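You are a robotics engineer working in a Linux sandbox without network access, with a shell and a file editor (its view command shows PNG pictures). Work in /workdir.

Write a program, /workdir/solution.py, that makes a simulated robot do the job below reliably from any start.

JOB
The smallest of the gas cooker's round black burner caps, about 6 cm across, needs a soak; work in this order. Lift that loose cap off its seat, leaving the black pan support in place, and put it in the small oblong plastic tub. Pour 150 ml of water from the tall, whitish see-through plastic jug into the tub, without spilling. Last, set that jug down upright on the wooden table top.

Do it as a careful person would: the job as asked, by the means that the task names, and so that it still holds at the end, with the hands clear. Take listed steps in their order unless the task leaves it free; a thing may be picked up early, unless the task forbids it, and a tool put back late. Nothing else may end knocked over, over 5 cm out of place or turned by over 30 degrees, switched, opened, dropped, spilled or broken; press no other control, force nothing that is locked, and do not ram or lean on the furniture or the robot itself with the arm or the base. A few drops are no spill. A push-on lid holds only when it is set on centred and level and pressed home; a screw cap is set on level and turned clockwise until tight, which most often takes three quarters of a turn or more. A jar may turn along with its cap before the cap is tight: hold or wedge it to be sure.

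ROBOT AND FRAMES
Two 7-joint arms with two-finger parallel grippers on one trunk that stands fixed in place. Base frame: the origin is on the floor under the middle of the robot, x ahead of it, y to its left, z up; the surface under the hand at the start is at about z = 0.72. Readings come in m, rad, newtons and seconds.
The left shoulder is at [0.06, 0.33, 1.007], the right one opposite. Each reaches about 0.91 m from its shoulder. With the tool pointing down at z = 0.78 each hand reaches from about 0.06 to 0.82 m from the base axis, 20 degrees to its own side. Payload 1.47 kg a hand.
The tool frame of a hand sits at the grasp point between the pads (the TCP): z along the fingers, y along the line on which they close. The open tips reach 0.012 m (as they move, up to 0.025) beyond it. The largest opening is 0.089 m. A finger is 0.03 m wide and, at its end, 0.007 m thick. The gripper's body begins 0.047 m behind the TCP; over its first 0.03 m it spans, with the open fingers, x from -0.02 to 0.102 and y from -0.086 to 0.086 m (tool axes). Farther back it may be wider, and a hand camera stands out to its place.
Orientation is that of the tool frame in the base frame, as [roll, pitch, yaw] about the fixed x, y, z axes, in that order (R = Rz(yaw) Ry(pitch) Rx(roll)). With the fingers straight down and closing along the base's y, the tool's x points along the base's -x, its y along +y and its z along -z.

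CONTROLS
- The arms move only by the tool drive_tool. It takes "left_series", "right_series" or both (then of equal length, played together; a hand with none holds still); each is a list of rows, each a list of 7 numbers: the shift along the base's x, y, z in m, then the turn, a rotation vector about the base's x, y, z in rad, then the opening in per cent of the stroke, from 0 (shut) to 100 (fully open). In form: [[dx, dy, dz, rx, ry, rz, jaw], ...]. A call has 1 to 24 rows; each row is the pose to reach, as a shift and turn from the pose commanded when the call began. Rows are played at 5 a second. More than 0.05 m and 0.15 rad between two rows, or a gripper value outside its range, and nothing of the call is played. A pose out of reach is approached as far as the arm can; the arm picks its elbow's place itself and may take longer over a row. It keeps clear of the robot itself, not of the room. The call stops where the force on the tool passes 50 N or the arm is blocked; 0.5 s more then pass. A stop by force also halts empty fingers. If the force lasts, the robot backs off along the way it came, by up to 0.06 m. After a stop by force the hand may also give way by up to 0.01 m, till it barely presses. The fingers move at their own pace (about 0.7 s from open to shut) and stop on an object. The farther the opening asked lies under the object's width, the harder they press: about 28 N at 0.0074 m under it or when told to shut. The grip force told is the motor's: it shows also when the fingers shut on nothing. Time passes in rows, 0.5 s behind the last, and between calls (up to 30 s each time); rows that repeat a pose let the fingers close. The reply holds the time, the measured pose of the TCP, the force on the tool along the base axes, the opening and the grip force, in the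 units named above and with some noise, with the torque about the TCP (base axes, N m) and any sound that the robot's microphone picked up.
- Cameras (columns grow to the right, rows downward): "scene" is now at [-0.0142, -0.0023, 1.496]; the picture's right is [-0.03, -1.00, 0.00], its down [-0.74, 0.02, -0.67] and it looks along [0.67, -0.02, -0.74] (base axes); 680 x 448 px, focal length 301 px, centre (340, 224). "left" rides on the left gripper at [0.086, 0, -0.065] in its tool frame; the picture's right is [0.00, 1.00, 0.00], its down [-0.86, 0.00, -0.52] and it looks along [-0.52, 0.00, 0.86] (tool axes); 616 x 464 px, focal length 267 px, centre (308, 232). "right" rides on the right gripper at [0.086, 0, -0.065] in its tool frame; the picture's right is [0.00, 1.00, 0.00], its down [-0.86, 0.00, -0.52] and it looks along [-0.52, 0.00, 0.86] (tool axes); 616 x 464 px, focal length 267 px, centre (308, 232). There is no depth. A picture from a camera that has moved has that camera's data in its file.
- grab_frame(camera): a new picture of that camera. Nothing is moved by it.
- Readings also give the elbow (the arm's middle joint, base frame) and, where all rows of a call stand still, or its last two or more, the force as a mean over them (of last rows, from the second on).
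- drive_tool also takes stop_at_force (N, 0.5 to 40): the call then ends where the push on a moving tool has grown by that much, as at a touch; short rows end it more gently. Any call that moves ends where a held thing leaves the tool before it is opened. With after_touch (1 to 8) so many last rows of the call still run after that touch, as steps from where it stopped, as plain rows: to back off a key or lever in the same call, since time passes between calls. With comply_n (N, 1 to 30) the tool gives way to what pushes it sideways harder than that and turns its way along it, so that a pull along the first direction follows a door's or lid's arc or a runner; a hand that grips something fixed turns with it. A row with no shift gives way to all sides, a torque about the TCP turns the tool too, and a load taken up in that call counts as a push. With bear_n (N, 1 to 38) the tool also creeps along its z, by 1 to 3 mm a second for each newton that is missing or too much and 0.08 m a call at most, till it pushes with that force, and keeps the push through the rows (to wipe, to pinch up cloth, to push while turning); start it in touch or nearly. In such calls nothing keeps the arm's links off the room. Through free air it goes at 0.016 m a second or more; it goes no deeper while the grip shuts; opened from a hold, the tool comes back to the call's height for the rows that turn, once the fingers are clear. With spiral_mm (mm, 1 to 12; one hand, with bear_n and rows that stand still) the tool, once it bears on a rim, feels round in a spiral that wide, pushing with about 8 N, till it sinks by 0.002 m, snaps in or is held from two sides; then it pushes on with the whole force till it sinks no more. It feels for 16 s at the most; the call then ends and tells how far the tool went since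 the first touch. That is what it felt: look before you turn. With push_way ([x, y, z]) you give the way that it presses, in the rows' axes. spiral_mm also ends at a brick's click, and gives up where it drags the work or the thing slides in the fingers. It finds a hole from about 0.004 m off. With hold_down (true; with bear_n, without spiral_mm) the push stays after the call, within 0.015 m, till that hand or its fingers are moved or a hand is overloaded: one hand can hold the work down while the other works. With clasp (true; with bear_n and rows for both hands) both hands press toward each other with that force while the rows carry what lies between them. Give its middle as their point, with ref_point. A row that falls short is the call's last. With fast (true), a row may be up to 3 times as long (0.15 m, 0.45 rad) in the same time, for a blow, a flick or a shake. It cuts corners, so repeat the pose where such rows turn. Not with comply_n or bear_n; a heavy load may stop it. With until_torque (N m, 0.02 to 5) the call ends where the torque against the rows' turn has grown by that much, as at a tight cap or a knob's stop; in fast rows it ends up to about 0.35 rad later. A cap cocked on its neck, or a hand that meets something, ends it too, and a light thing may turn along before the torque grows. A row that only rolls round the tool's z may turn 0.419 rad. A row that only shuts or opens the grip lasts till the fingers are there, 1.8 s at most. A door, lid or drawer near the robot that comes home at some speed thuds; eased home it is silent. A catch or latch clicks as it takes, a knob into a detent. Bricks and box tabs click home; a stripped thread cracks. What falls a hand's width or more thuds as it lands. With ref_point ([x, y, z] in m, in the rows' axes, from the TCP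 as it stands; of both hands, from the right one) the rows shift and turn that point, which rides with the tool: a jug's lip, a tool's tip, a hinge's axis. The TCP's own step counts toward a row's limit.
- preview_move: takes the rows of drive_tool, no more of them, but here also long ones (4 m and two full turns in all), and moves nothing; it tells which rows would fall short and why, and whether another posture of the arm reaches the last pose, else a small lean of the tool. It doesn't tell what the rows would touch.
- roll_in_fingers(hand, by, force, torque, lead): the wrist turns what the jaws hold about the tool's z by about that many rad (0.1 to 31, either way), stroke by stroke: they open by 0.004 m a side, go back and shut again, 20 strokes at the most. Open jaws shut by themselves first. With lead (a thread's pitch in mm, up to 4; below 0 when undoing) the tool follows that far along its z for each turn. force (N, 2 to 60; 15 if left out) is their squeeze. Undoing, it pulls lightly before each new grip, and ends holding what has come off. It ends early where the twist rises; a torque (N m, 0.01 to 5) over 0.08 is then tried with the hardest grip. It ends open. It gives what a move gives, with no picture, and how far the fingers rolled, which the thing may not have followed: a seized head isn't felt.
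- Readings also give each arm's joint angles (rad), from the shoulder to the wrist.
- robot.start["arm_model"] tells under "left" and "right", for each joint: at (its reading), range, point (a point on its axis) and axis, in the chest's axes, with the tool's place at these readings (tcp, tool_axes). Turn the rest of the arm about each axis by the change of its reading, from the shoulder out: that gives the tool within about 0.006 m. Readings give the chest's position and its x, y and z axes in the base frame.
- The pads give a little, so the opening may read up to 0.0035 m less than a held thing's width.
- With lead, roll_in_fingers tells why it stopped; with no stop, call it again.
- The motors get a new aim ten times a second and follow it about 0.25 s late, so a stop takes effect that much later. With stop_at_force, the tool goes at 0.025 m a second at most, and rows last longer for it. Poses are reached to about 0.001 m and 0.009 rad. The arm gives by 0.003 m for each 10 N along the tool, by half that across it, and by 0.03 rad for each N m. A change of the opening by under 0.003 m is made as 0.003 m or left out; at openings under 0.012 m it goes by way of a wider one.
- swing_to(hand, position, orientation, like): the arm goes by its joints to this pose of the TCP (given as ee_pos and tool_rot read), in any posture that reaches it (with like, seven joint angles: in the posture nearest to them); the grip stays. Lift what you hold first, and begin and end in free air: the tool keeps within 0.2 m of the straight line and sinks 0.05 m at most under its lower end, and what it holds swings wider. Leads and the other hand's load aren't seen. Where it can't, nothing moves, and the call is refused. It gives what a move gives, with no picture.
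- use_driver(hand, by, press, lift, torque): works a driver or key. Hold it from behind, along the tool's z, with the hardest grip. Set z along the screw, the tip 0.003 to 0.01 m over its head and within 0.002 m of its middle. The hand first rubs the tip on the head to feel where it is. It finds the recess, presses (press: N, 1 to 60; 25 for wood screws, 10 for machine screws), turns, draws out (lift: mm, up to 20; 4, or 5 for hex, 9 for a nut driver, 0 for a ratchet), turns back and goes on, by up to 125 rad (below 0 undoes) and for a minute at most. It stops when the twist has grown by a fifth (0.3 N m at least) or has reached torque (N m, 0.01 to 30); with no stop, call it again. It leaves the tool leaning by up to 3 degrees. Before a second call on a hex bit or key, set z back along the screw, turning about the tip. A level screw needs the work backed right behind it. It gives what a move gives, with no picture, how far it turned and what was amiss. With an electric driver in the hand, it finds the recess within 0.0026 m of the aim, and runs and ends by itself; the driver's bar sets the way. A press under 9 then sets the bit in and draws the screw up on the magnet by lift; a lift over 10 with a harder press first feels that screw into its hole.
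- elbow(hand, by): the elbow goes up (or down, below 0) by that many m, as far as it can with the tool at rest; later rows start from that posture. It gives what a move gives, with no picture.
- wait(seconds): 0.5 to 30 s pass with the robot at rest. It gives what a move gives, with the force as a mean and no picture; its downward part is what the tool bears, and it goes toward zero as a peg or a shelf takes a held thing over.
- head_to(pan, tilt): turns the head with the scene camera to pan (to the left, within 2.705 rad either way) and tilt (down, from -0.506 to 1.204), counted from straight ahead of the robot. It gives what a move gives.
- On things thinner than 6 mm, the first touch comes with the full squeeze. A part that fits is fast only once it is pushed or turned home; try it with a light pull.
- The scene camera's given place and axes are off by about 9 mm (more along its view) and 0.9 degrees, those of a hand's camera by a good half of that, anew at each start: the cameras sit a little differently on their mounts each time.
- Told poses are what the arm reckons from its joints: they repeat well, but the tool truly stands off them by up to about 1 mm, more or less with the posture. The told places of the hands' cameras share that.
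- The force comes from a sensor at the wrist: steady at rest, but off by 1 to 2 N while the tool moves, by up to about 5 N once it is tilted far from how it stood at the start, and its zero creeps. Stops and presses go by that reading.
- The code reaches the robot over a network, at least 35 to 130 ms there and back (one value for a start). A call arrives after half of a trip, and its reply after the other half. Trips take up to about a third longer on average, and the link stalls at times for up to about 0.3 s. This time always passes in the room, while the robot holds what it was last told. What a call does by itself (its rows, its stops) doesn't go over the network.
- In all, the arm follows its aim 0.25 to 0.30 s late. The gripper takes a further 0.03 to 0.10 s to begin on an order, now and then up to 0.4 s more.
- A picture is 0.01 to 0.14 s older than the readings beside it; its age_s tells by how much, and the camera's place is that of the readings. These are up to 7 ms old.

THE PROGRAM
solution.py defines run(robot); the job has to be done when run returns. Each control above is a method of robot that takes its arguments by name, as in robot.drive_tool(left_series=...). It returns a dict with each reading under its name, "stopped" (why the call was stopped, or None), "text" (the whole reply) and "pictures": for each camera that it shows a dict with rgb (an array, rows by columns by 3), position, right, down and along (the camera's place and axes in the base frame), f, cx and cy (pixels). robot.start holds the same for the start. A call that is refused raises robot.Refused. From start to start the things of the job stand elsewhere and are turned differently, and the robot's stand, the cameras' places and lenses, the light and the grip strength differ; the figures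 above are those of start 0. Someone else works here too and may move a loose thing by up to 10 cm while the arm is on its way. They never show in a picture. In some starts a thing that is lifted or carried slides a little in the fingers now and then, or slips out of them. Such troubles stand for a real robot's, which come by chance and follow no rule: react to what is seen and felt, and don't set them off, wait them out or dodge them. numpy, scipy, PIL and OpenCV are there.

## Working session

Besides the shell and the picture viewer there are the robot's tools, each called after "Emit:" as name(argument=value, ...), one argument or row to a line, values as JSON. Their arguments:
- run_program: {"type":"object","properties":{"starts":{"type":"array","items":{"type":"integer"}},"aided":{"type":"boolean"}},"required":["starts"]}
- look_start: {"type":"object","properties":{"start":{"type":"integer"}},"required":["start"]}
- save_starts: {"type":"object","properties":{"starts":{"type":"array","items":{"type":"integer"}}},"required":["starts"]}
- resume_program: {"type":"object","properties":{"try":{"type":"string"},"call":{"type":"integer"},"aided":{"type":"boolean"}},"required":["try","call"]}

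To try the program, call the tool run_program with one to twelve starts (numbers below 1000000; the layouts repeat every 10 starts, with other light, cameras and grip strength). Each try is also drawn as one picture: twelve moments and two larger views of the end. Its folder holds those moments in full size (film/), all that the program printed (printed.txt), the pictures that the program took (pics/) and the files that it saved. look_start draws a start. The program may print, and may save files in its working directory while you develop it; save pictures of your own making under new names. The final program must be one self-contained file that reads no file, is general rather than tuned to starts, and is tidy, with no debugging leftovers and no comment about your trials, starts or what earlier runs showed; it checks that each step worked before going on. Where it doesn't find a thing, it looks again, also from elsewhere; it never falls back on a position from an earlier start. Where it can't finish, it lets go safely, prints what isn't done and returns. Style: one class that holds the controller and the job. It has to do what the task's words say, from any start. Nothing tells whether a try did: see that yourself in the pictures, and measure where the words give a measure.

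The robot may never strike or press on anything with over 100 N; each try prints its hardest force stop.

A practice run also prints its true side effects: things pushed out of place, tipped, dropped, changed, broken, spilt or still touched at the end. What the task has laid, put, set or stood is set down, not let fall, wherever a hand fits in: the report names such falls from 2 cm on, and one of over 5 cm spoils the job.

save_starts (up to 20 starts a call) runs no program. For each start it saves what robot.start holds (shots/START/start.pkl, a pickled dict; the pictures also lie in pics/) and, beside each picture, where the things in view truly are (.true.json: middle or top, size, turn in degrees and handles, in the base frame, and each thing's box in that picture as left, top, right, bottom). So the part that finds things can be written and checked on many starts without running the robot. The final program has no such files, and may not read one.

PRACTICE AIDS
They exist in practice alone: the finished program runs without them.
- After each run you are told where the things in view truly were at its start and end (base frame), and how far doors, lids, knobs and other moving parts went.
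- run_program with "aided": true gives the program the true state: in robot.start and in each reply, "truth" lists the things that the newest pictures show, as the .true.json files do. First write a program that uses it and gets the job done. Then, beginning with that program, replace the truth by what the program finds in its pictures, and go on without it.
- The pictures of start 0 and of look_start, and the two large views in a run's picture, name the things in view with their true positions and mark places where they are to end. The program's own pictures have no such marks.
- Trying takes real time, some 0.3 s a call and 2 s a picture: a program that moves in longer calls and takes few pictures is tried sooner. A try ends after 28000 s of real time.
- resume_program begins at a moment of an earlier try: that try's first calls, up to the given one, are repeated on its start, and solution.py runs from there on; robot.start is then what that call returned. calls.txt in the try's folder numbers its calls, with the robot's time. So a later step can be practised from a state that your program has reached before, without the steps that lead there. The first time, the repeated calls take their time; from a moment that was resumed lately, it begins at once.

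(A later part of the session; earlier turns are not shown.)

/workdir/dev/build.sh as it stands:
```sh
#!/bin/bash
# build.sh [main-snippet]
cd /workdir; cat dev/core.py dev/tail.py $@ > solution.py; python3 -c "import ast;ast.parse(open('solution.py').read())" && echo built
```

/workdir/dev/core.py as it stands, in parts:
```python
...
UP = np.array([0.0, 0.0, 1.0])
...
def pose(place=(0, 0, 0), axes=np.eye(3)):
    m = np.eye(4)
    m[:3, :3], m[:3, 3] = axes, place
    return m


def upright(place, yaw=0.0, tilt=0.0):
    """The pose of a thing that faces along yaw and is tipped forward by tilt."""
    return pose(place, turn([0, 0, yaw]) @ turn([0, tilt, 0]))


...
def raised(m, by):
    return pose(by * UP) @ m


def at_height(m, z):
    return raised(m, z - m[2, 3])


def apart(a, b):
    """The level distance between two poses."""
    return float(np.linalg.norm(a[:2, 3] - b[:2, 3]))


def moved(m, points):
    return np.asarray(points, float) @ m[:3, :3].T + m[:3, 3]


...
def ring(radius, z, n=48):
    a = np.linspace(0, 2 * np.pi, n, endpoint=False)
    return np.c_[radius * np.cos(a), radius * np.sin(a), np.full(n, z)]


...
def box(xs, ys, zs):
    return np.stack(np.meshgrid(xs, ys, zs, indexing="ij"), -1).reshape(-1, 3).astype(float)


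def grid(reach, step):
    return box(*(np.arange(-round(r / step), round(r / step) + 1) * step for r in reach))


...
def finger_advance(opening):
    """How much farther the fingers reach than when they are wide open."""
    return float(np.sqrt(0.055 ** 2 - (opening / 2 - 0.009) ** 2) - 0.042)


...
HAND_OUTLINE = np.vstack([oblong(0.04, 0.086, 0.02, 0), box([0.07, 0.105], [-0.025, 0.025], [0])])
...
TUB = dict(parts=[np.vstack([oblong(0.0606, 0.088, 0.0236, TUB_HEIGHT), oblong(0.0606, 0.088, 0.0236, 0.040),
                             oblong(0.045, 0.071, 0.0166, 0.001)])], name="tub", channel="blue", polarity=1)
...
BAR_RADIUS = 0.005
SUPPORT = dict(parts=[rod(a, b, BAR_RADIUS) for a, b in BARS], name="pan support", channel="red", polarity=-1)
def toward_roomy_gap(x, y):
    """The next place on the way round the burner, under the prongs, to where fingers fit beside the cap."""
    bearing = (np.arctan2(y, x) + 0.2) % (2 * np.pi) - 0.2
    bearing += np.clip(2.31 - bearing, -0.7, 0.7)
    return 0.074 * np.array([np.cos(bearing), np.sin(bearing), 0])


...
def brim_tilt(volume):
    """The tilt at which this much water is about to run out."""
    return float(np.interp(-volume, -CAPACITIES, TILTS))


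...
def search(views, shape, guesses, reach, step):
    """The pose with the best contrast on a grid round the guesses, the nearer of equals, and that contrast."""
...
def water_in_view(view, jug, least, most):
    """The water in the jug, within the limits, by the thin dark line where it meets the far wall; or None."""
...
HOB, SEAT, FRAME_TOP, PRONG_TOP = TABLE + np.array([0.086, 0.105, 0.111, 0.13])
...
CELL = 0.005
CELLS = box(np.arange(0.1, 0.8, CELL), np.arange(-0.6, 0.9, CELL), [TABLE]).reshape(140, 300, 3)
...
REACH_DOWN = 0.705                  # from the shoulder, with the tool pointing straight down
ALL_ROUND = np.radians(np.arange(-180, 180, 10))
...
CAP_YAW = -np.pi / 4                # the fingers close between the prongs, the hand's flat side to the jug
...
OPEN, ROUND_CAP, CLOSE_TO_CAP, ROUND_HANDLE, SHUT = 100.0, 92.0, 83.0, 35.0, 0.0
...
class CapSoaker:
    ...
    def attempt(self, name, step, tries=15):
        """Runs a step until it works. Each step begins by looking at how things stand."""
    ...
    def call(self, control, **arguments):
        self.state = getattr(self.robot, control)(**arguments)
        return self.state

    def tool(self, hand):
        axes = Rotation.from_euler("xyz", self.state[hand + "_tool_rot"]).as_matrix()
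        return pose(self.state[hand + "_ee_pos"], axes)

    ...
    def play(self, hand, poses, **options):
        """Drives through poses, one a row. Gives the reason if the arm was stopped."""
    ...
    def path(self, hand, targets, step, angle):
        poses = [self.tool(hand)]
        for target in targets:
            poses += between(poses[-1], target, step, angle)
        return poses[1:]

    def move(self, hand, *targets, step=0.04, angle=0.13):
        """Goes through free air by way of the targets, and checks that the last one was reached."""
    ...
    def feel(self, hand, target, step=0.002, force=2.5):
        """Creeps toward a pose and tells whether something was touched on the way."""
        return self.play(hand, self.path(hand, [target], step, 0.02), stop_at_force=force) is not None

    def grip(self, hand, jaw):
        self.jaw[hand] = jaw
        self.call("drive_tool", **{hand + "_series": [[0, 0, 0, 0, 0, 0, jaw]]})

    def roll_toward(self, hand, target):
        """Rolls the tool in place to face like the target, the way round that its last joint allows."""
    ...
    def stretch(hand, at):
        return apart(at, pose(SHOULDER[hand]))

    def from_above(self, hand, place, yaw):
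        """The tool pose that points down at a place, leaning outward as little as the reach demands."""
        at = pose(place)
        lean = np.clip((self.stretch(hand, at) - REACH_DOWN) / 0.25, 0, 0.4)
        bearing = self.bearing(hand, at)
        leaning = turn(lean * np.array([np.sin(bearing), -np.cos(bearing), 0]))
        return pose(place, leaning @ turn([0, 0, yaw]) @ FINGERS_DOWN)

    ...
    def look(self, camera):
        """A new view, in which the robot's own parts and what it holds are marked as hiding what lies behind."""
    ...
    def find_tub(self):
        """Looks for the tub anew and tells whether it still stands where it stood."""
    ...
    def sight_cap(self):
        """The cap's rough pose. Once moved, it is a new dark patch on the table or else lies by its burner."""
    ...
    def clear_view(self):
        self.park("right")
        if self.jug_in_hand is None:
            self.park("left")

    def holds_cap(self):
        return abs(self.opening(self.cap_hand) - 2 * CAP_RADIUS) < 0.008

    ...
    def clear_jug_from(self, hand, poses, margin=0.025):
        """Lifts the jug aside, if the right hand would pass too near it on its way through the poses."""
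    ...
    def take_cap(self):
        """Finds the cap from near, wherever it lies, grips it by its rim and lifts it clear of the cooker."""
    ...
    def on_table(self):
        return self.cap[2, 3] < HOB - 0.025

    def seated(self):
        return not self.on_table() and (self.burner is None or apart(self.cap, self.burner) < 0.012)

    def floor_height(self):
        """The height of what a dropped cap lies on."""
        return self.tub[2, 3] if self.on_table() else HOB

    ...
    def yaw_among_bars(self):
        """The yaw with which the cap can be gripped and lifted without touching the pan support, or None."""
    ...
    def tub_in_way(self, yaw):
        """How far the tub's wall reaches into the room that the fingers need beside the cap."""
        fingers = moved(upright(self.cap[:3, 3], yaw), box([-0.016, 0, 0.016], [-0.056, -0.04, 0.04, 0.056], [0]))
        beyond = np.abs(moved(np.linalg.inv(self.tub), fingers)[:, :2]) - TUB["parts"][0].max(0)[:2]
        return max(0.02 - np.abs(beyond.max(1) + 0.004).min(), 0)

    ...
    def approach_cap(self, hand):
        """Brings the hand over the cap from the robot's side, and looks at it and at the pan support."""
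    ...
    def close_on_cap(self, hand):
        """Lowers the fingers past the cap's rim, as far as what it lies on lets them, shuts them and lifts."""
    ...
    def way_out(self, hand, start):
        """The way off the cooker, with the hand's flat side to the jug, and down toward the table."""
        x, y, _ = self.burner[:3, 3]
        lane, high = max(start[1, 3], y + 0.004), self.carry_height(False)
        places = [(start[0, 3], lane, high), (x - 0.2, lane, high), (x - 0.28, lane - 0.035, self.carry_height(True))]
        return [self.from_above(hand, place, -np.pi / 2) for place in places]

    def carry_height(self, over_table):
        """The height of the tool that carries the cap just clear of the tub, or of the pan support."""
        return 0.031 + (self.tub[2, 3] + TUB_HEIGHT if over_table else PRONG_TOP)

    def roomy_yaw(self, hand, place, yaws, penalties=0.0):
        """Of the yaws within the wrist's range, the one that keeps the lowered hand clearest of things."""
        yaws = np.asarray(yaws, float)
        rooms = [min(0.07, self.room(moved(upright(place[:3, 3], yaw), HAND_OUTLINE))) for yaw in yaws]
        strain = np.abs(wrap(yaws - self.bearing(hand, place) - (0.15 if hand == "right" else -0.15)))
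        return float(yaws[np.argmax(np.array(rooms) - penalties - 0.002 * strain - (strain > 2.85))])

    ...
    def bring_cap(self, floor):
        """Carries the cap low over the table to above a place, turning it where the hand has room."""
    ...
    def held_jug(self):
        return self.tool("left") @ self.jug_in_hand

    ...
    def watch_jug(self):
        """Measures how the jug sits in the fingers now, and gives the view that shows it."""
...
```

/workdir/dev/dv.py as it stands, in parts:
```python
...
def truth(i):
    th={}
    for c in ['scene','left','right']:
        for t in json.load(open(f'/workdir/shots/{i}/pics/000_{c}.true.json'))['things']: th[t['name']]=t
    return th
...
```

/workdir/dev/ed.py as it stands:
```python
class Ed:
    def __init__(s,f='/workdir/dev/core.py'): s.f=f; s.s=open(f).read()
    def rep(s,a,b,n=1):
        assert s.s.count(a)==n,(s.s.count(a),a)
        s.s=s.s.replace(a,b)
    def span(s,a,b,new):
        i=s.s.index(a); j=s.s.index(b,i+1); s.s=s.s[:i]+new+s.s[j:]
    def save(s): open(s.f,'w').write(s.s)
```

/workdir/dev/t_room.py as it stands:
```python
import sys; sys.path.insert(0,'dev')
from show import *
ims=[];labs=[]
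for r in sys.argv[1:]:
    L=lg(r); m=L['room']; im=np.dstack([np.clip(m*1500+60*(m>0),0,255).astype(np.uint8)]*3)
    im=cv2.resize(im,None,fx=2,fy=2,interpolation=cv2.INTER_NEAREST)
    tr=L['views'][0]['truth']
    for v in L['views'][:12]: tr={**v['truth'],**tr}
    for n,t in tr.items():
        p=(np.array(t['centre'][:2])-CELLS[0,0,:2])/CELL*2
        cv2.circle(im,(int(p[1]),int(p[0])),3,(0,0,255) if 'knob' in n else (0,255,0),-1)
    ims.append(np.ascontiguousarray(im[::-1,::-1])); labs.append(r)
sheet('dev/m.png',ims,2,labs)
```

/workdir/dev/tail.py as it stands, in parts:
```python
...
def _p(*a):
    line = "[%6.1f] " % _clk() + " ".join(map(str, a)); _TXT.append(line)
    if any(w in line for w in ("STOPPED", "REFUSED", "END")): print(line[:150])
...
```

View /workdir/dev/m.png

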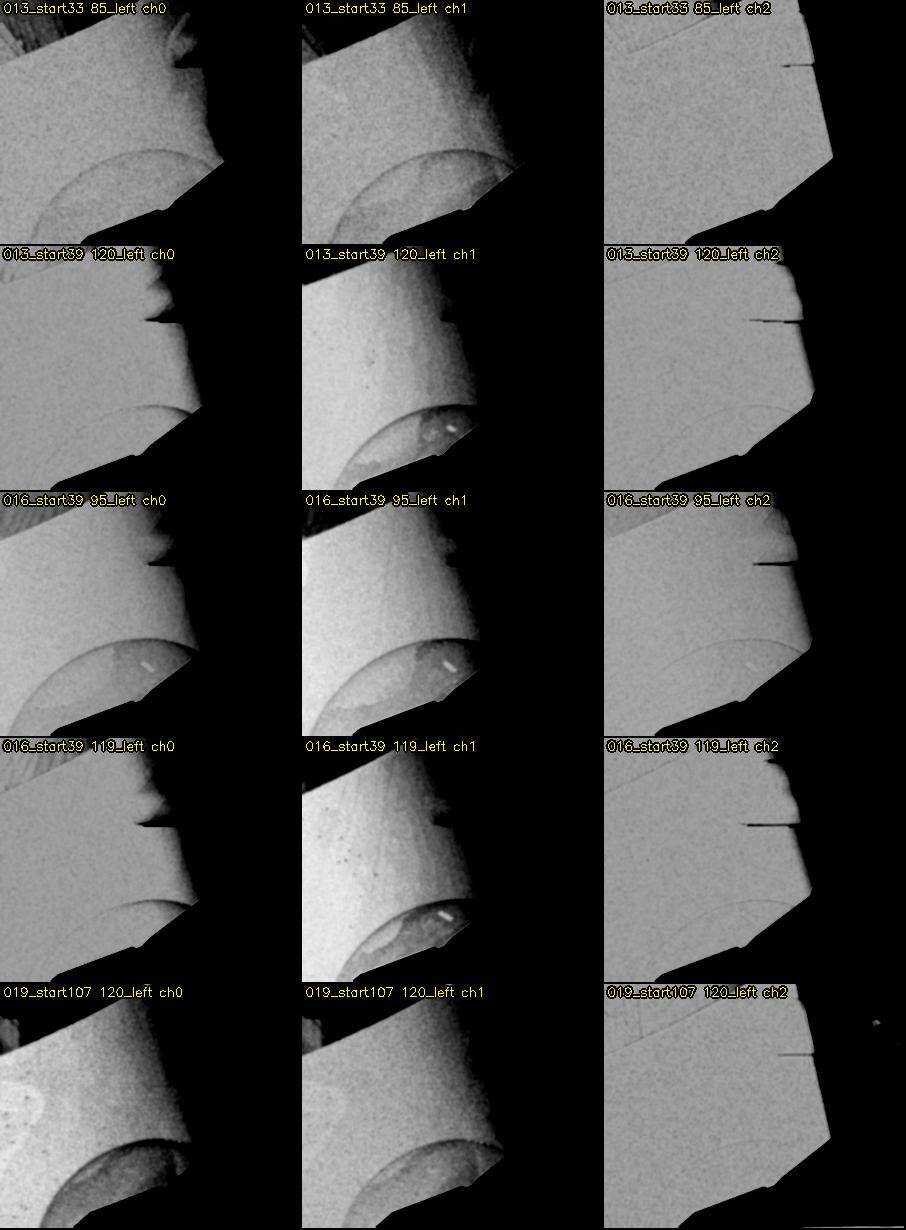

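```bash
cd /workdir && sed -i "s/    for n,t in tr.items():/    for n,t in [x for x in tr.items() if 'centre' in x[1]]:/" dev/t_room.py && python3 dev/t_room.py 17s50 17s51 17s52 17s56 17s54 17s55 && python3 dev/show.py dev/m2.png 3 1 17s56:148,164 17s51:104,105 17s52:118,119 2>&1 | tail -1; grep -n "refine_cap call" runs/017_start5[126]/dev.txt | tail -40 | awk '{print $1,$6}' | tr '\n' ' '
```

```text
runs/017_start51/dev.txt:35:[ 22 runs/017_start51/dev.txt:144:[ 24 runs/017_start51/dev.txt:317:[ 62 runs/017_start51/dev.txt:416:[ 73 runs/017_start51/dev.txt:498:[ 75 runs/017_start51/dev.txt:595:[ 88 runs/017_start51/dev.txt:677:[ 90 runs/017_start51/dev.txt:758:[ 92 runs/017_start51/dev.txt:855:[ 105 runs/017_start52/dev.txt:35:[ 22 runs/017_start52/dev.txt:144:[ 24 runs/017_start52/dev.txt:272:[ 46 runs/017_start52/dev.txt:425:[ 64 runs/017_start52/dev.txt:539:[ 72 runs/017_start52/dev.txt:646:[ 75 runs/017_start52/dev.txt:760:[ 83 runs/017_start52/dev.txt:884:[ 101 runs/017_start52/dev.txt:966:[ 103 runs/017_start52/dev.txt:1059:[ 116 runs/017_start52/dev.txt:1141:[ 118 runs/017_start52/dev.txt:1235:[ 130 runs/017_start52/dev.txt:1317:[ 132 runs/017_start56/dev.txt:36:[ 23 runs/017_start56/dev.txt:145:[ 25 runs/017_start56/dev.txt:273:[ 47 runs/017_start56/dev.txt:381:[ 49 runs/017_start56/dev.txt:510:[ 72 runs/017_start56/dev.txt:618:[ 74 runs/017_start56/dev.txt:791:[ 112 runs/017_start56/dev.txt:873:[ 115 runs/017_start56/dev.txt:970:[ 129 runs/017_start56/dev.txt:1052:[ 132 runs/017_start56/dev.txt:1148:[ 145 runs/017_start56/dev.txt:1230:[ 148 runs/017_start56/dev.txt:1326:[ 161 runs/017_start56/dev.txt:1408:[ 164 
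```

View /workdir/dev/m.png

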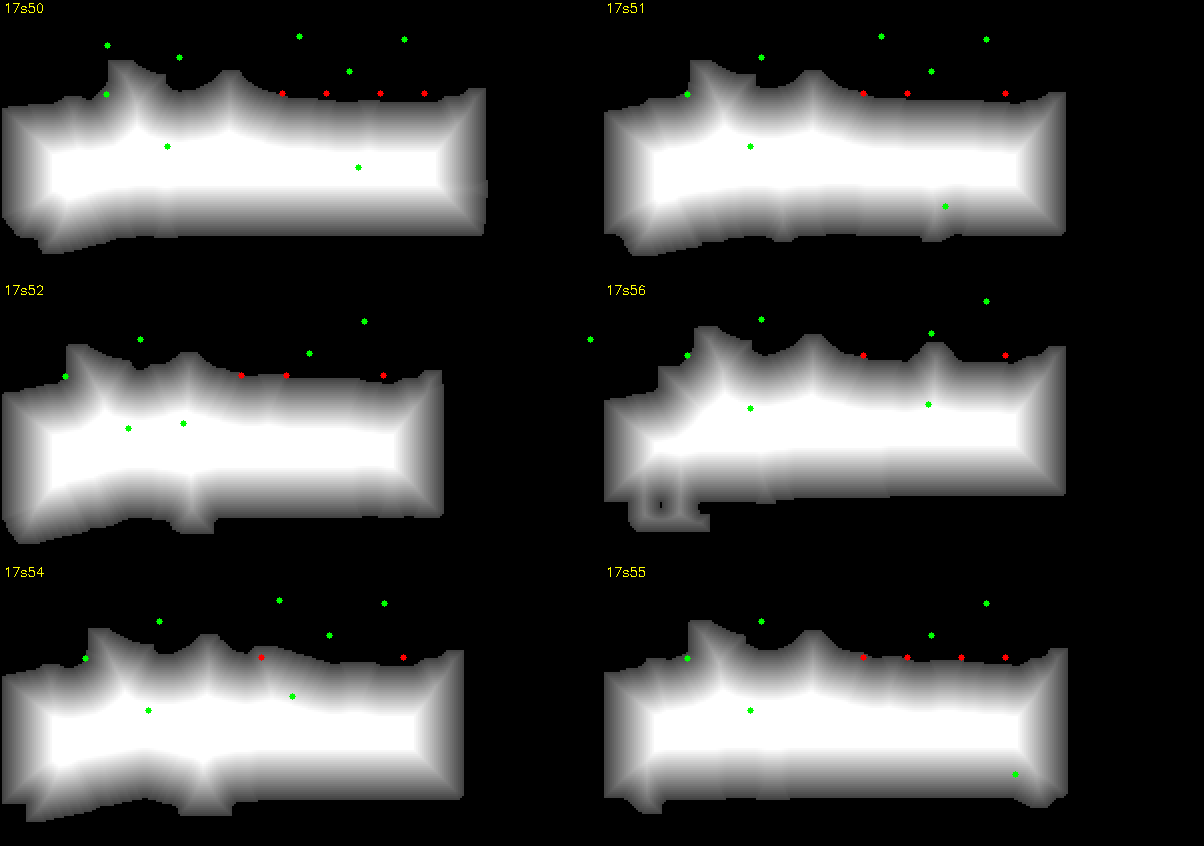

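View /workdir/dev/m2.png

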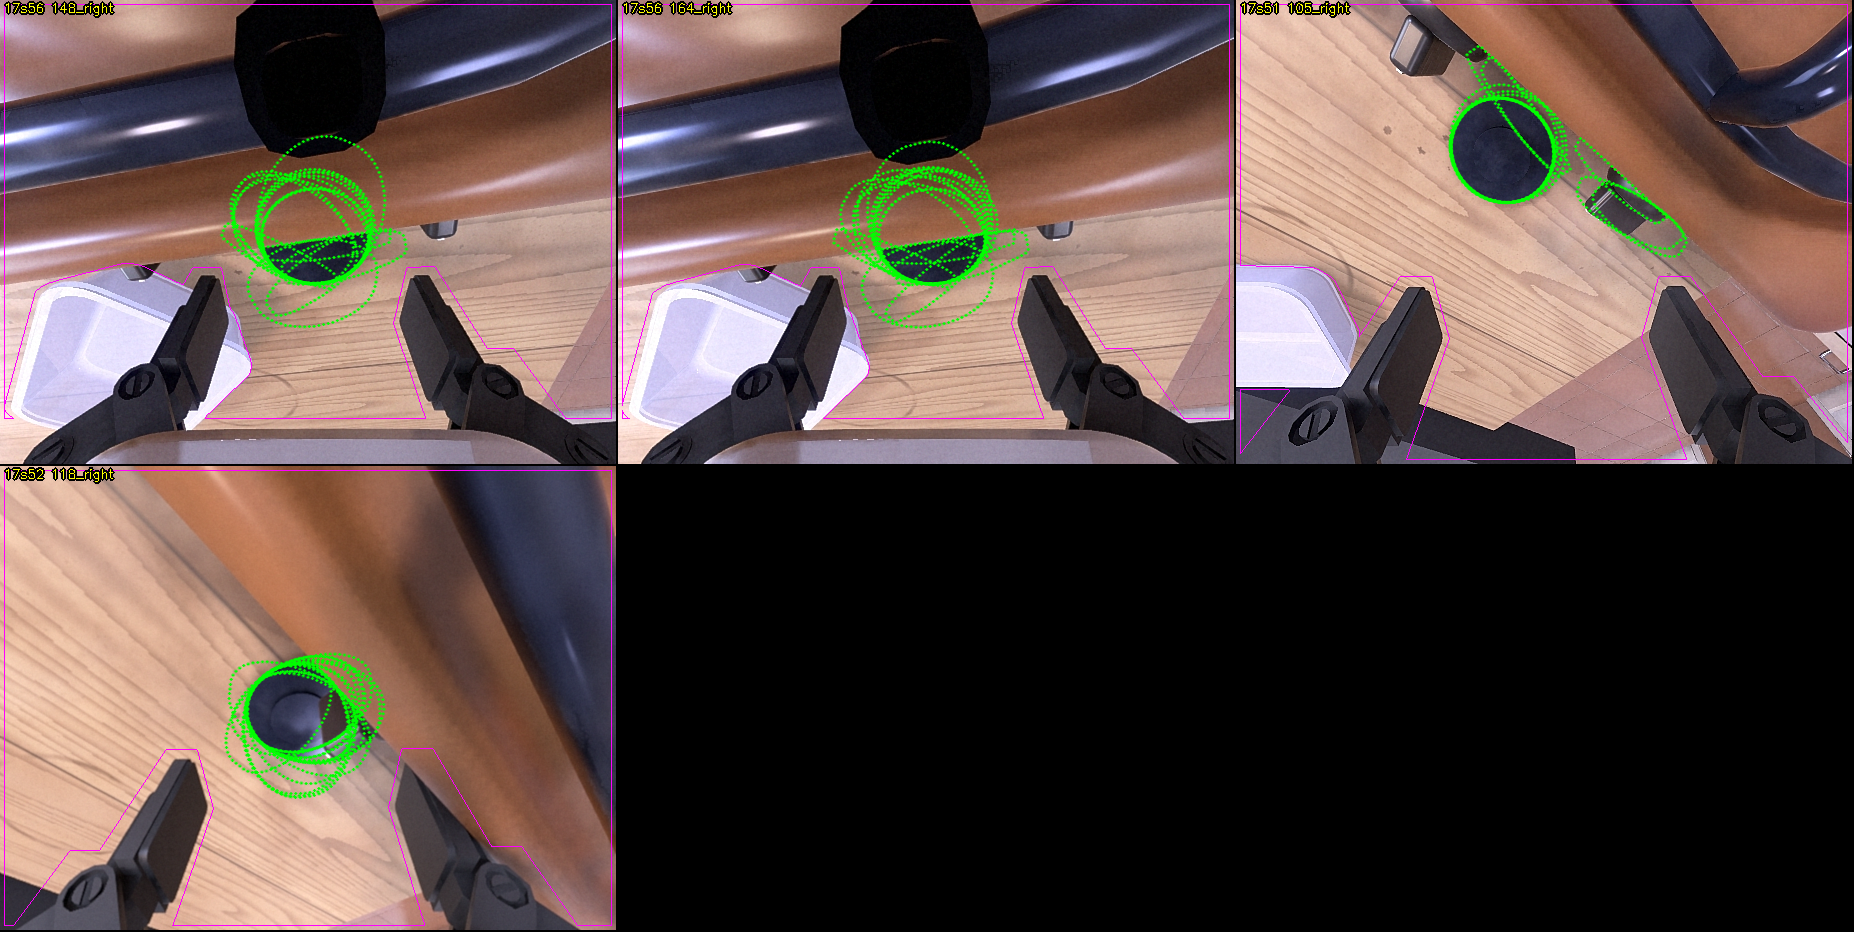

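```bash
cd /workdir && cat > dev/e1.py <<'EOF'
import sys; sys.path.insert(0,'dev')
from ed import Ed
e=Ed()
# water
e.rep('''    """The water in the jug, within the limits, by the thin dark line where it meets the far wall; or None."""
''','''    """The water in the jug, within the limits, by the thin dark line where it meets the far wall; or None.

    The white wall is often overexposed, so the darkest colour channel is used.
    """
''')
e.rep('grey = view["rgb"].mean(2)','grey = view["rgb"].min(2)')
e.rep('score.max() > 0.45','score.max() > 0.4')
e.span('        guess = self.expected if self.tare is None','        self.volume, self.expected, self.tare = now','''        weighed = self.expected if self.tare is None else load - self.tare
        guess = self.expected + (0.15 if self.line_seen else 0.5) * (weighed - self.expected)
        view = self.watch_jug()
        for count in range(2, 13):
            view["rgb"] += (self.look("left")["rgb"] - view["rgb"]) / count
            seen = water_in_view(view, self.held_jug(), guess - 90, guess + 90)
            if seen is not None:
                break
        now = guess if seen is None else seen
        self.poured += self.volume - (now if self.line_seen else guess)
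        if self.line_seen:
            self.crest_error += brim_tilt(self.expected) - brim_tilt(now)
''')
# signed room
e.rep("# over the table's cells: the distance to what is not bare wood","# over the table's cells: the distance to what is not bare wood, below 0 within it")
e.rep('''        self.room_map = cv2.distanceTransform(table.astype(np.uint8), cv2.DIST_L2, 5) * CELL
''','''        inside, outside = (cv2.distanceTransform(m.astype(np.uint8), cv2.DIST_L2, 5) for m in (table, ~table))
        self.room_map = (inside - outside) * CELL
''')
e.rep('''    def bare_spot(self, near, radius):
        """The place on the table nearest to a wish with so much room, away from the job's loose things."""
        room = self.room_map
        for thing, margin, gone in ((self.tub, 0.11, False), (self.jug, 0.18, self.jug_in_hand is not None),
                                    (self.cap, 0.15, self.cap_hand is not None or apart(self.cap, self.tub) < 0.06)):
            if not gone:
                room = np.minimum(room, np.linalg.norm(CELLS[..., :2] - thing[:2, 3], axis=-1) - margin)
''','''    def beyond_tub(self, points):
        """How far outside the tub's rim the points are, seen from above."""
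        return (np.abs(moved(np.linalg.inv(self.tub), points)[..., :2]) - TUB["parts"][0].max(0)[:2]).max(-1)

    def bare_spot(self, near, radius):
        """The place on the table nearest to a wish with so much room, away from the job's loose things."""
        things = [(self.tub, 0.11)]
        if self.jug_in_hand is None:
            things.append((self.jug, 0.18))
        if self.cap is not None and self.cap_hand is None and self.beyond_tub(self.cap[:3, 3]) > 0:
            things.append((self.cap, 0.15))
        room = self.room_map
        for thing, margin in things:
            room = np.minimum(room, np.linalg.norm(CELLS[..., :2] - thing[:2, 3], axis=-1) - margin)
''')
e.rep('''BAR_RADIUS = 0.005
''','''BAR_RADIUS = 0.005
KNOB_TIPS, COOKER_SIDES = -0.148, (-0.13, 0.39)     # the cooker's outline, along x and y from the same seat
''')
e.rep('''            self.burner = search([view], SUPPORT, turned, [0, 0, 0], 0.004)[0]
''','''            self.burner = search([view], SUPPORT, turned, [0, 0, 0], 0.004)[0]
            x, y, _ = np.moveaxis(moved(np.linalg.inv(self.burner), CELLS), -1, 0)
            off_cooker = np.max([KNOB_TIPS - x, COOKER_SIDES[0] - y, y - COOKER_SIDES[1]], 0)
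            self.room_map = np.minimum(self.room_map, np.float32(off_cooker))
''')
e.rep('''                if self.on_table() or self.yaw_among_bars() is not None:
''','''                if self.grip_yaw(hand) is not None:
''')
e.rep('''        if not self.seated():
            points = np.vstack([points, ring(0.022, 0)])
''','''        if self.lies_flat():
            points = np.vstack([points, ring(0.022, 0)])
''')
e.rep('''    def bars_from(self, at):''','''    def lies_flat(self):
        return self.cap[2, 3] < self.floor_height() + 0.007

    def bars_from(self, at):''')
e.rep('''        return best if self.seated() or (free and room(best) > 0.002 and self.cap[2, 3] < HOB + 0.007) else None
''','''        return best if self.seated() or (free and room(best) > 0.002 and self.lies_flat()) else None
''')
e.span('    def tub_in_way(self, yaw):','    def approach_cap(self, hand):','''    def yaw_on_table(self, hand):
        """The yaw with which the hand gets down to the cap clear of the tub and of other things, or None."""
        def cramp(yaw):
            fingers = moved(upright(self.cap[:3, 3], yaw), box([-0.016, 0, 0.016], [-0.056, -0.04, 0.04, 0.056], [0]))
            return max(0.02 - np.abs(self.beyond_tub(fingers) + 0.004).min(), 0)

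        best = self.roomy_yaw(hand, self.cap, ALL_ROUND, [5 * cramp(yaw) for yaw in ALL_ROUND])
        room = self.room(moved(upright(self.cap[:3, 3], best), HAND_OUTLINE))
        return best if room > 0 and cramp(best) < 0.006 and self.lies_flat() else None

    def grip_yaw(self, hand):
        if self.on_table():
            return self.yaw_on_table(hand)
        return CAP_YAW if self.burner is None else self.yaw_among_bars()

    def sliding_yaw(self, hand):
        return self.roomy_yaw(hand, self.cap, ALL_ROUND) if self.on_table() else CAP_YAW

    def grasp_pose(self, hand):
        """The tool pose at the cap's underside, turned for gripping it or, where that fails, for sliding it."""
        yaw = self.grip_yaw(hand)
        return self.from_above(hand, self.cap[:3, 3], self.sliding_yaw(hand) if yaw is None else yaw)

''')
e.rep('''        top = 2 * self.cap[2, 3] - self.floor_height() + 0.011
        self.move(hand, at_height(grasp, 0.036 + max(top, self.tub[2, 3] + 0.03 if self.on_table() else PRONG_TOP)))
''','''        top = 2 * self.cap[2, 3] - self.floor_height() + 0.011
        around = self.tub[2, 3] + (0.06 if self.grip_yaw(hand) is None else 0.03) if self.on_table() else PRONG_TOP
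        self.move(hand, at_height(grasp, 0.036 + max(top, around)))
''')
e.span('    def slide_cap(self, hand):','    def close_on_cap(self, hand):','''    def roomier_place(self):
        """Where, a short slide away, the fingers have more room round the cap."""
        place = self.cap[:3, 3]
        if self.on_table():
            side = np.sign(self.beyond_tub(place))
            return max(place + grid([0.05, 0.05, 0], 0.005), key=lambda p: min(
                self.room(p[None]) - 0.03, side * self.beyond_tub(p), 0.08) - 0.1 * np.linalg.norm(p - place))
        if apart(self.cap, self.burner) < 0.028:
            return self.burner[:3, 3]
        return moved(self.burner, toward_roomy_gap(*moved(np.linalg.inv(self.burner), place)[:2]))

    def tips_fit(self, at):
        """Whether the shut fingers can stand at a pose beside the things that surround the cap."""
        if self.on_table():
            return min(self.room(at[None, :3, 3]), abs(self.beyond_tub(at[:3, 3]))) > 0.024
        return np.linalg.norm(self.bars_from(at), axis=1).min() > BAR_RADIUS + 0.018

    def slide_cap(self, hand):
        """Slides the cap toward a roomier place with the shut fingertips on it, as far as they can go."""
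        place, goal, yaw = self.cap[:3, 3], self.roomier_place(), self.sliding_yaw(hand)
        shift = (goal - place) * [1, 1, 0]
        axes = max((self.from_above(hand, p, yaw)[:3, :3] for p in (place, goal)), key=lambda m: m[2, 2])

        def share(offset):
            free = [self.tips_fit(pose(place + offset + k * shift, axes)) for k in np.linspace(0, 1, 21)]
            return (np.cumprod(free).sum() - 1) / 20

        offsets = [d + 0.011 * UP for d in grid([0.027, 0.027, 0], 0.003) if np.linalg.norm(d) < 0.028]
        offset = max(offsets, key=lambda d: np.linalg.norm(shift) * share(d) - 0.4 * np.linalg.norm(d[:2]))
        if share(offset) <= 0:
            raise RuntimeError("the fingertips do not get at the cap")
        shift *= share(offset)
        top = pose(place + offset, axes) @ pose([0, 0, -0.012 - finger_advance(0)])
        above = at_height(top, self.tool(hand)[2, 3])
        self.clear_jug_from(hand, [above, pose(shift) @ above], 0.012)
        self.grip(hand, SHUT)
        self.move(hand, above, step=0.015)
        if self.feel(hand, raised(top, -0.02), step=0.004, force=2.0) and self.tool(hand)[2, 3] < top[2, 3] + 0.025:
            self.play(hand, self.path(hand, [pose(shift) @ self.tool(hand)], 0.003, 0.1), bear_n=4.0)
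            self.cap = at_height(pose(place + shift), self.floor_height())
        self.move(hand, at_height(self.tool(hand), above[2, 3]), step=0.015)

''')
e.save()
EOF
python3 dev/e1.py && dev/build.sh && grep -E "dropped|fingertips|refine_cap  \(" runs/017_start5[37]/dev.txt | cut -c1-170 | tail -32
```

```text
built
runs/017_start53/dev.txt:[ 164.6] < refine_cap  (0.7006 -0.0450 0.8376 y-0.0 t-0.0) cap [ 0.7   -0.044  0.841] y42.0 t27 tub [0.366  tool [ 0.6864 -0.1025  0.9364]
runs/017_start53/dev.txt:[ 166.5] < refine_cap  (0.7007 -0.0453 0.8378 y-0.0 t-0.0) cap [ 0.7   -0.044  0.841] y42.0 t27 tub [0.366  tool [ 0.7006 -0.0439  0.9158]
runs/017_start53/dev.txt:[ 166.5] ! slide_cap RuntimeError('the fingertips do not get at the cap') L[ 0.95 -1.14 -1.67  2.05  0.35  1.58 -1.7 ] R[ 0.32  1.04  0.31  0.62 
runs/017_start53/dev.txt:[ 166.5] ! take_cap RuntimeError('the fingertips do not get at the cap') L[ 0.95 -1.14 -1.67  2.05  0.35  1.58 -1.7 ] R[ 0.32  1.04  0.31  0.62 -
runs/017_start53/dev.txt:[ 181.3] < refine_cap  (0.7010 -0.0452 0.8376 y-0.0 t-0.0) cap [ 0.7   -0.044  0.841] y42.0 t27 tub [0.366  tool [ 0.6866 -0.1024  0.9358]
runs/017_start53/dev.txt:[ 183.0] < refine_cap  (0.7008 -0.0455 0.8376 y-0.0 t-0.0) cap [ 0.7   -0.044  0.841] y42.0 t27 tub [0.366  tool [ 0.7009 -0.0445  0.9168]
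runs/017_start53/dev.txt:[ 183.0] ! slide_cap RuntimeError('the fingertips do not get at the cap') L[ 0.95 -1.14 -1.67  2.05  0.35  1.58 -1.7 ] R[ 0.32  1.03  0.31  0.63 
runs/017_start53/dev.txt:[ 183.0] ! take_cap RuntimeError('the fingertips do not get at the cap') L[ 0.95 -1.14 -1.67  2.05  0.35  1.58 -1.7 ] R[ 0.32  1.03  0.31  0.63 -
runs/017_start57/dev.txt:[  24.6] < refine_cap  (0.7026 -0.1126 0.8255 y-0.0 t-0.0) cap [ 0.701 -0.112  0.83 ] y180.0 t0 tub [0.477  tool [ 0.6815 -0.1622  0.9343]
runs/017_start57/dev.txt:[  26.5] < refine_cap  (0.7017 -0.1125 0.8260 y-0.0 t-0.0) cap [ 0.701 -0.112  0.83 ] y180.0 t0 tub [0.477  tool [ 0.7025 -0.1115  0.892 ]
runs/017_start57/dev.txt:[  50.4] END dropped at x -0.143 [-0.318  0.028 -0.1  ] tilt 0
runs/017_start57/dev.txt:[  62.4] < refine_cap  (0.3862 -0.0835 0.7234 y-0.0 t-0.0) cap [ 0.385 -0.085  0.725] y149.0 t0 tub [0.477  tool [ 0.3751 -0.1394  0.8299]
runs/017_start57/dev.txt:[  64.2] < refine_cap  (0.3856 -0.0840 0.7209 y-0.0 t-0.0) cap [ 0.385 -0.085  0.725] y149.0 t0 tub [0.477  tool [ 0.3851 -0.0833  0.7851]
runs/017_start57/dev.txt:[  91.5] < refine_cap  (0.4057 -0.0905 0.7211 y-0.0 t-0.0) cap [ 0.407 -0.09   0.725] y150.0 t0 tub [0.477  tool [ 0.3949 -0.1393  0.8301]
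runs/017_start57/dev.txt:[  93.2] < refine_cap  (0.4064 -0.0908 0.7210 y-0.0 t-0.0) cap [ 0.407 -0.09   0.725] y150.0 t0 tub [0.477  tool [ 0.4057 -0.0907  0.7858]
runs/017_start57/dev.txt:[ 118.6] END dropped at x -0.029 [-0.011  0.012  0.009] tilt 0
runs/017_start57/dev.txt:[ 156.5] < refine_cap  (0.6934 -0.1006 0.8282 y-0.0 t-0.0) cap [ 0.692 -0.101  0.834] y-144.0 t0 tub [0.477 tool [ 0.6871 -0.1527  0.935 ]
runs/017_start57/dev.txt:[ 158.7] < refine_cap  (0.6939 -0.1017 0.8308 y-0.0 t-0.0) cap [ 0.692 -0.101  0.834] y-144.0 t0 tub [0.477 tool [ 0.6934 -0.1001  0.8974]
runs/017_start57/dev.txt:[ 158.7] ! slide_cap RuntimeError('the fingertips do not get at the cap') L[ 0.95 -1.2  -1.64  2.05  0.3   1.57 -1.68] R[ 0.19  0.83  0.28  1.06 
runs/017_start57/dev.txt:[ 158.7] ! take_cap RuntimeError('the fingertips do not get at the cap') L[ 0.95 -1.2  -1.64  2.05  0.3   1.57 -1.68] R[ 0.19  0.83  0.28  1.06 -
runs/017_start57/dev.txt:[ 172.7] < refine_cap  (0.6936 -0.1016 0.8300 y-0.0 t-0.0) cap [ 0.692 -0.101  0.834] y-144.0 t0 tub [0.477 tool [ 0.6877 -0.152   0.9351]
runs/017_start57/dev.txt:[ 174.5] < refine_cap  (0.6936 -0.1015 0.8305 y-0.0 t-0.0) cap [ 0.692 -0.101  0.834] y-144.0 t0 tub [0.477 tool [ 0.6933 -0.1018  0.9015]
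runs/017_start57/dev.txt:[ 174.5] ! slide_cap RuntimeError('the fingertips do not get at the cap') L[ 0.95 -1.2  -1.64  2.05  0.3   1.57 -1.68] R[ 0.18  0.81  0.29  1.08 
runs/017_start57/dev.txt:[ 174.5] ! take_cap RuntimeError('the fingertips do not get at the cap') L[ 0.95 -1.2  -1.64  2.05  0.3   1.57 -1.68] R[ 0.18  0.81  0.29  1.08 -
runs/017_start57/dev.txt:[ 188.2] < refine_cap  (0.6936 -0.1008 0.8280 y-0.0 t-0.0) cap [ 0.692 -0.101  0.834] y-144.0 t0 tub [0.477 tool [ 0.6877 -0.1528  0.9347]
runs/017_start57/dev.txt:[ 190.0] < refine_cap  (0.6935 -0.1015 0.8307 y-0.0 t-0.0) cap [ 0.692 -0.101  0.834] y-144.0 t0 tub [0.477 tool [ 0.6931 -0.1012  0.8971]
runs/017_start57/dev.txt:[ 190.0] ! slide_cap RuntimeError('the fingertips do not get at the cap') L[ 0.95 -1.2  -1.64  2.05  0.3   1.57 -1.68] R[ 0.18  0.82  0.29  1.07 
runs/017_start57/dev.txt:[ 190.0] ! take_cap RuntimeError('the fingertips do not get at the cap') L[ 0.95 -1.2  -1.64  2.05  0.3   1.57 -1.68] R[ 0.18  0.82  0.29  1.07 -
runs/017_start57/dev.txt:[ 204.0] < refine_cap  (0.6939 -0.1009 0.8288 y-0.0 t-0.0) cap [ 0.692 -0.101  0.834] y-144.0 t0 tub [0.477 tool [ 0.6874 -0.1524  0.9353]
runs/017_start57/dev.txt:[ 205.9] < refine_cap  (0.6936 -0.1016 0.8306 y-0.0 t-0.0) cap [ 0.692 -0.101  0.834] y-144.0 t0 tub [0.477 tool [ 0.693  -0.1015  0.8981]
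runs/017_start57/dev.txt:[ 205.9] ! slide_cap RuntimeError('the fingertips do not get at the cap') L[ 0.95 -1.2  -1.64  2.05  0.3   1.57 -1.68] R[ 0.18  0.82  0.29  1.07 
runs/017_start57/dev.txt:[ 205.9] ! take_cap RuntimeError('the fingertips do not get at the cap') L[ 0.95 -1.2  -1.64  2.05  0.3   1.57 -1.68] R[ 0.18  0.82  0.29  1.07 -
```

```bash
cd /workdir && cat > dev/e2.py <<'EOF'
import sys; sys.path.insert(0,'dev')
from ed import Ed
e=Ed()
e.rep('''        room = self.room(moved(upright(self.cap[:3, 3], best), HAND_OUTLINE))
        return best if room > 0 and cramp(best) < 0.006 and self.lies_flat() else None
''','''        free = self.beyond_tub(self.cap[:3, 3]) < 0 or self.room(moved(upright(self.cap[:3, 3], best), HAND_OUTLINE)) > 0
        return best if free and cramp(best) < 0.006 and self.lies_flat() else None
''')
e.rep('''        top = 2 * self.cap[2, 3] - self.floor_height() + 0.011
        around = self.tub[2, 3] + (0.06 if self.grip_yaw(hand) is None else 0.03) if self.on_table() else PRONG_TOP
        self.move(hand, at_height(grasp, 0.036 + max(top, around)))
''','''        around = self.tub[2, 3] + (0.075 if self.grip_yaw(hand) is None else 0.03) if self.on_table() else PRONG_TOP
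        self.move(hand, at_height(grasp, 0.036 + max(self.cap_top(), around)))
''')
e.rep('''    def lies_flat(self):''','''    def cap_top(self):
        """The highest that the cap can reach, if it leans on something."""
        return 2 * self.cap[2, 3] - self.floor_height() + 0.011

    def lies_flat(self):''')
e.rep('''        if self.feel(hand, raised(top, -0.02), step=0.004, force=2.0) and self.tool(hand)[2, 3] < top[2, 3] + 0.025:
''','''        touched = self.feel(hand, raised(top, -0.02), step=0.004, force=2.0)
        if touched and self.tool(hand)[2, 3] < self.cap_top() + 0.04:
''')
e.save()
EOF
python3 dev/e2.py
cat > dev/x_drop.py <<'EOF'

def _main(me):
    """Practice of the recovery: the jaws are opened at awkward places, then the program picks the cap up again."""
    rng = np.random.default_rng(int(abs(me.state["left_ee_pos"][0] * 1e4 + me.state["right_ee_pos"][1] * 3e4)) + int(me.brightest["left"].sum()) % 1000)
    me.attempt("survey", me.survey)
    def regain():
        if me.cap_hand and not me.holds_cap():
            me.cap_hand = None
        if me.cap_hand is None:
            me.clear_view(); me.find_tub()
            me.cap = me.sight_cap(); me.take_cap()
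    kinds = list(rng.permutation(_KINDS))
    for cycle in range(_CYCLES):
        ok = me.attempt("regain", regain, tries=6)
        if not ok: _p("END cycle", cycle, ok, me.cap_hand)
        if not ok or cycle == _CYCLES - 1: break
        h, kind = me.cap_hand, kinds[cycle]
        if h == "left" or (me.stretch(h, me.tub) > REACH_DOWN and kind in ("tub", "rim")): kind = "rim" if h == "left" else "front"
        try:
            if kind in ("tub", "rim"):
                for _ in range(200):
                    p = moved(me.tub, [*rng.uniform([-0.11, -0.14], [0.11, 0.14]), 0])
                    b = me.beyond_tub(p)
                    yaw = me.roomy_yaw(h, pose(p), ALL_ROUND)
                    if (b < -0.025 if kind == "tub" else -0.025 < b < 0.045) and me.room(moved(upright(p, yaw), HAND_OUTLINE)) > 0 and me.stretch(h, pose(p)) < REACH_DOWN: break
                me.bring_cap(me.from_above(h, p, yaw)); me.grip(h, OPEN)
            else:
                me.cap = pose(me.burner[:3, 3])
                start = at_height(me.grasp_pose(h), me.carry_height(False))
                way = me.way_out(h, start)
                me.move(h, at_height(me.tool(h), me.carry_height(False)), step=0.01)
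                me.roll_toward(h, way[1])
                me.clear_jug_from(h, [me.tool(h), way[1], way[0], start], 0.012)
                if kind == "front":
                    me.move(h, way[1], pose([rng.uniform(0.02, 0.065), 0, 0]) @ way[1], step=0.03); me.grip(h, OPEN)
                elif kind == "seat":
                    me.move(h, way[1], way[0], pose([*rng.uniform(-0.02, 0.015, 2), 0]) @ start, step=0.03); me.grip(h, OPEN)
                else:
                    me.move(h, way[1], way[0], start, step=0.03)
                    poses = me.path(h, way, 0.03, 0.13)
                    rows = me.rows(h, me.tool(h), poses)
                    k = int(rng.integers(5, 13))
                    for r in rows[k:]: r[6] = 100.0
                    me.call("drive_tool", right_series=rows[:min(k + 4, 14)]); me.jaw[h] = OPEN
        except RuntimeError:
            continue
        me.look("scene"); me.look(h)
        t = me.robot.truth["small burner cap"]
        _p("END dropped", kind, (np.array(t["centre"]) - me.burner[:3, 3]).round(3), "tub %.3f" % me.beyond_tub(np.array(t["centre"])), "tilt", t.get("tilt"))
_CYCLES = 5
_KINDS = ["tub", "rim", "front", "seat", "way"]
EOF
dev/build.sh dev/x_drop.py
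```

```text
built
```

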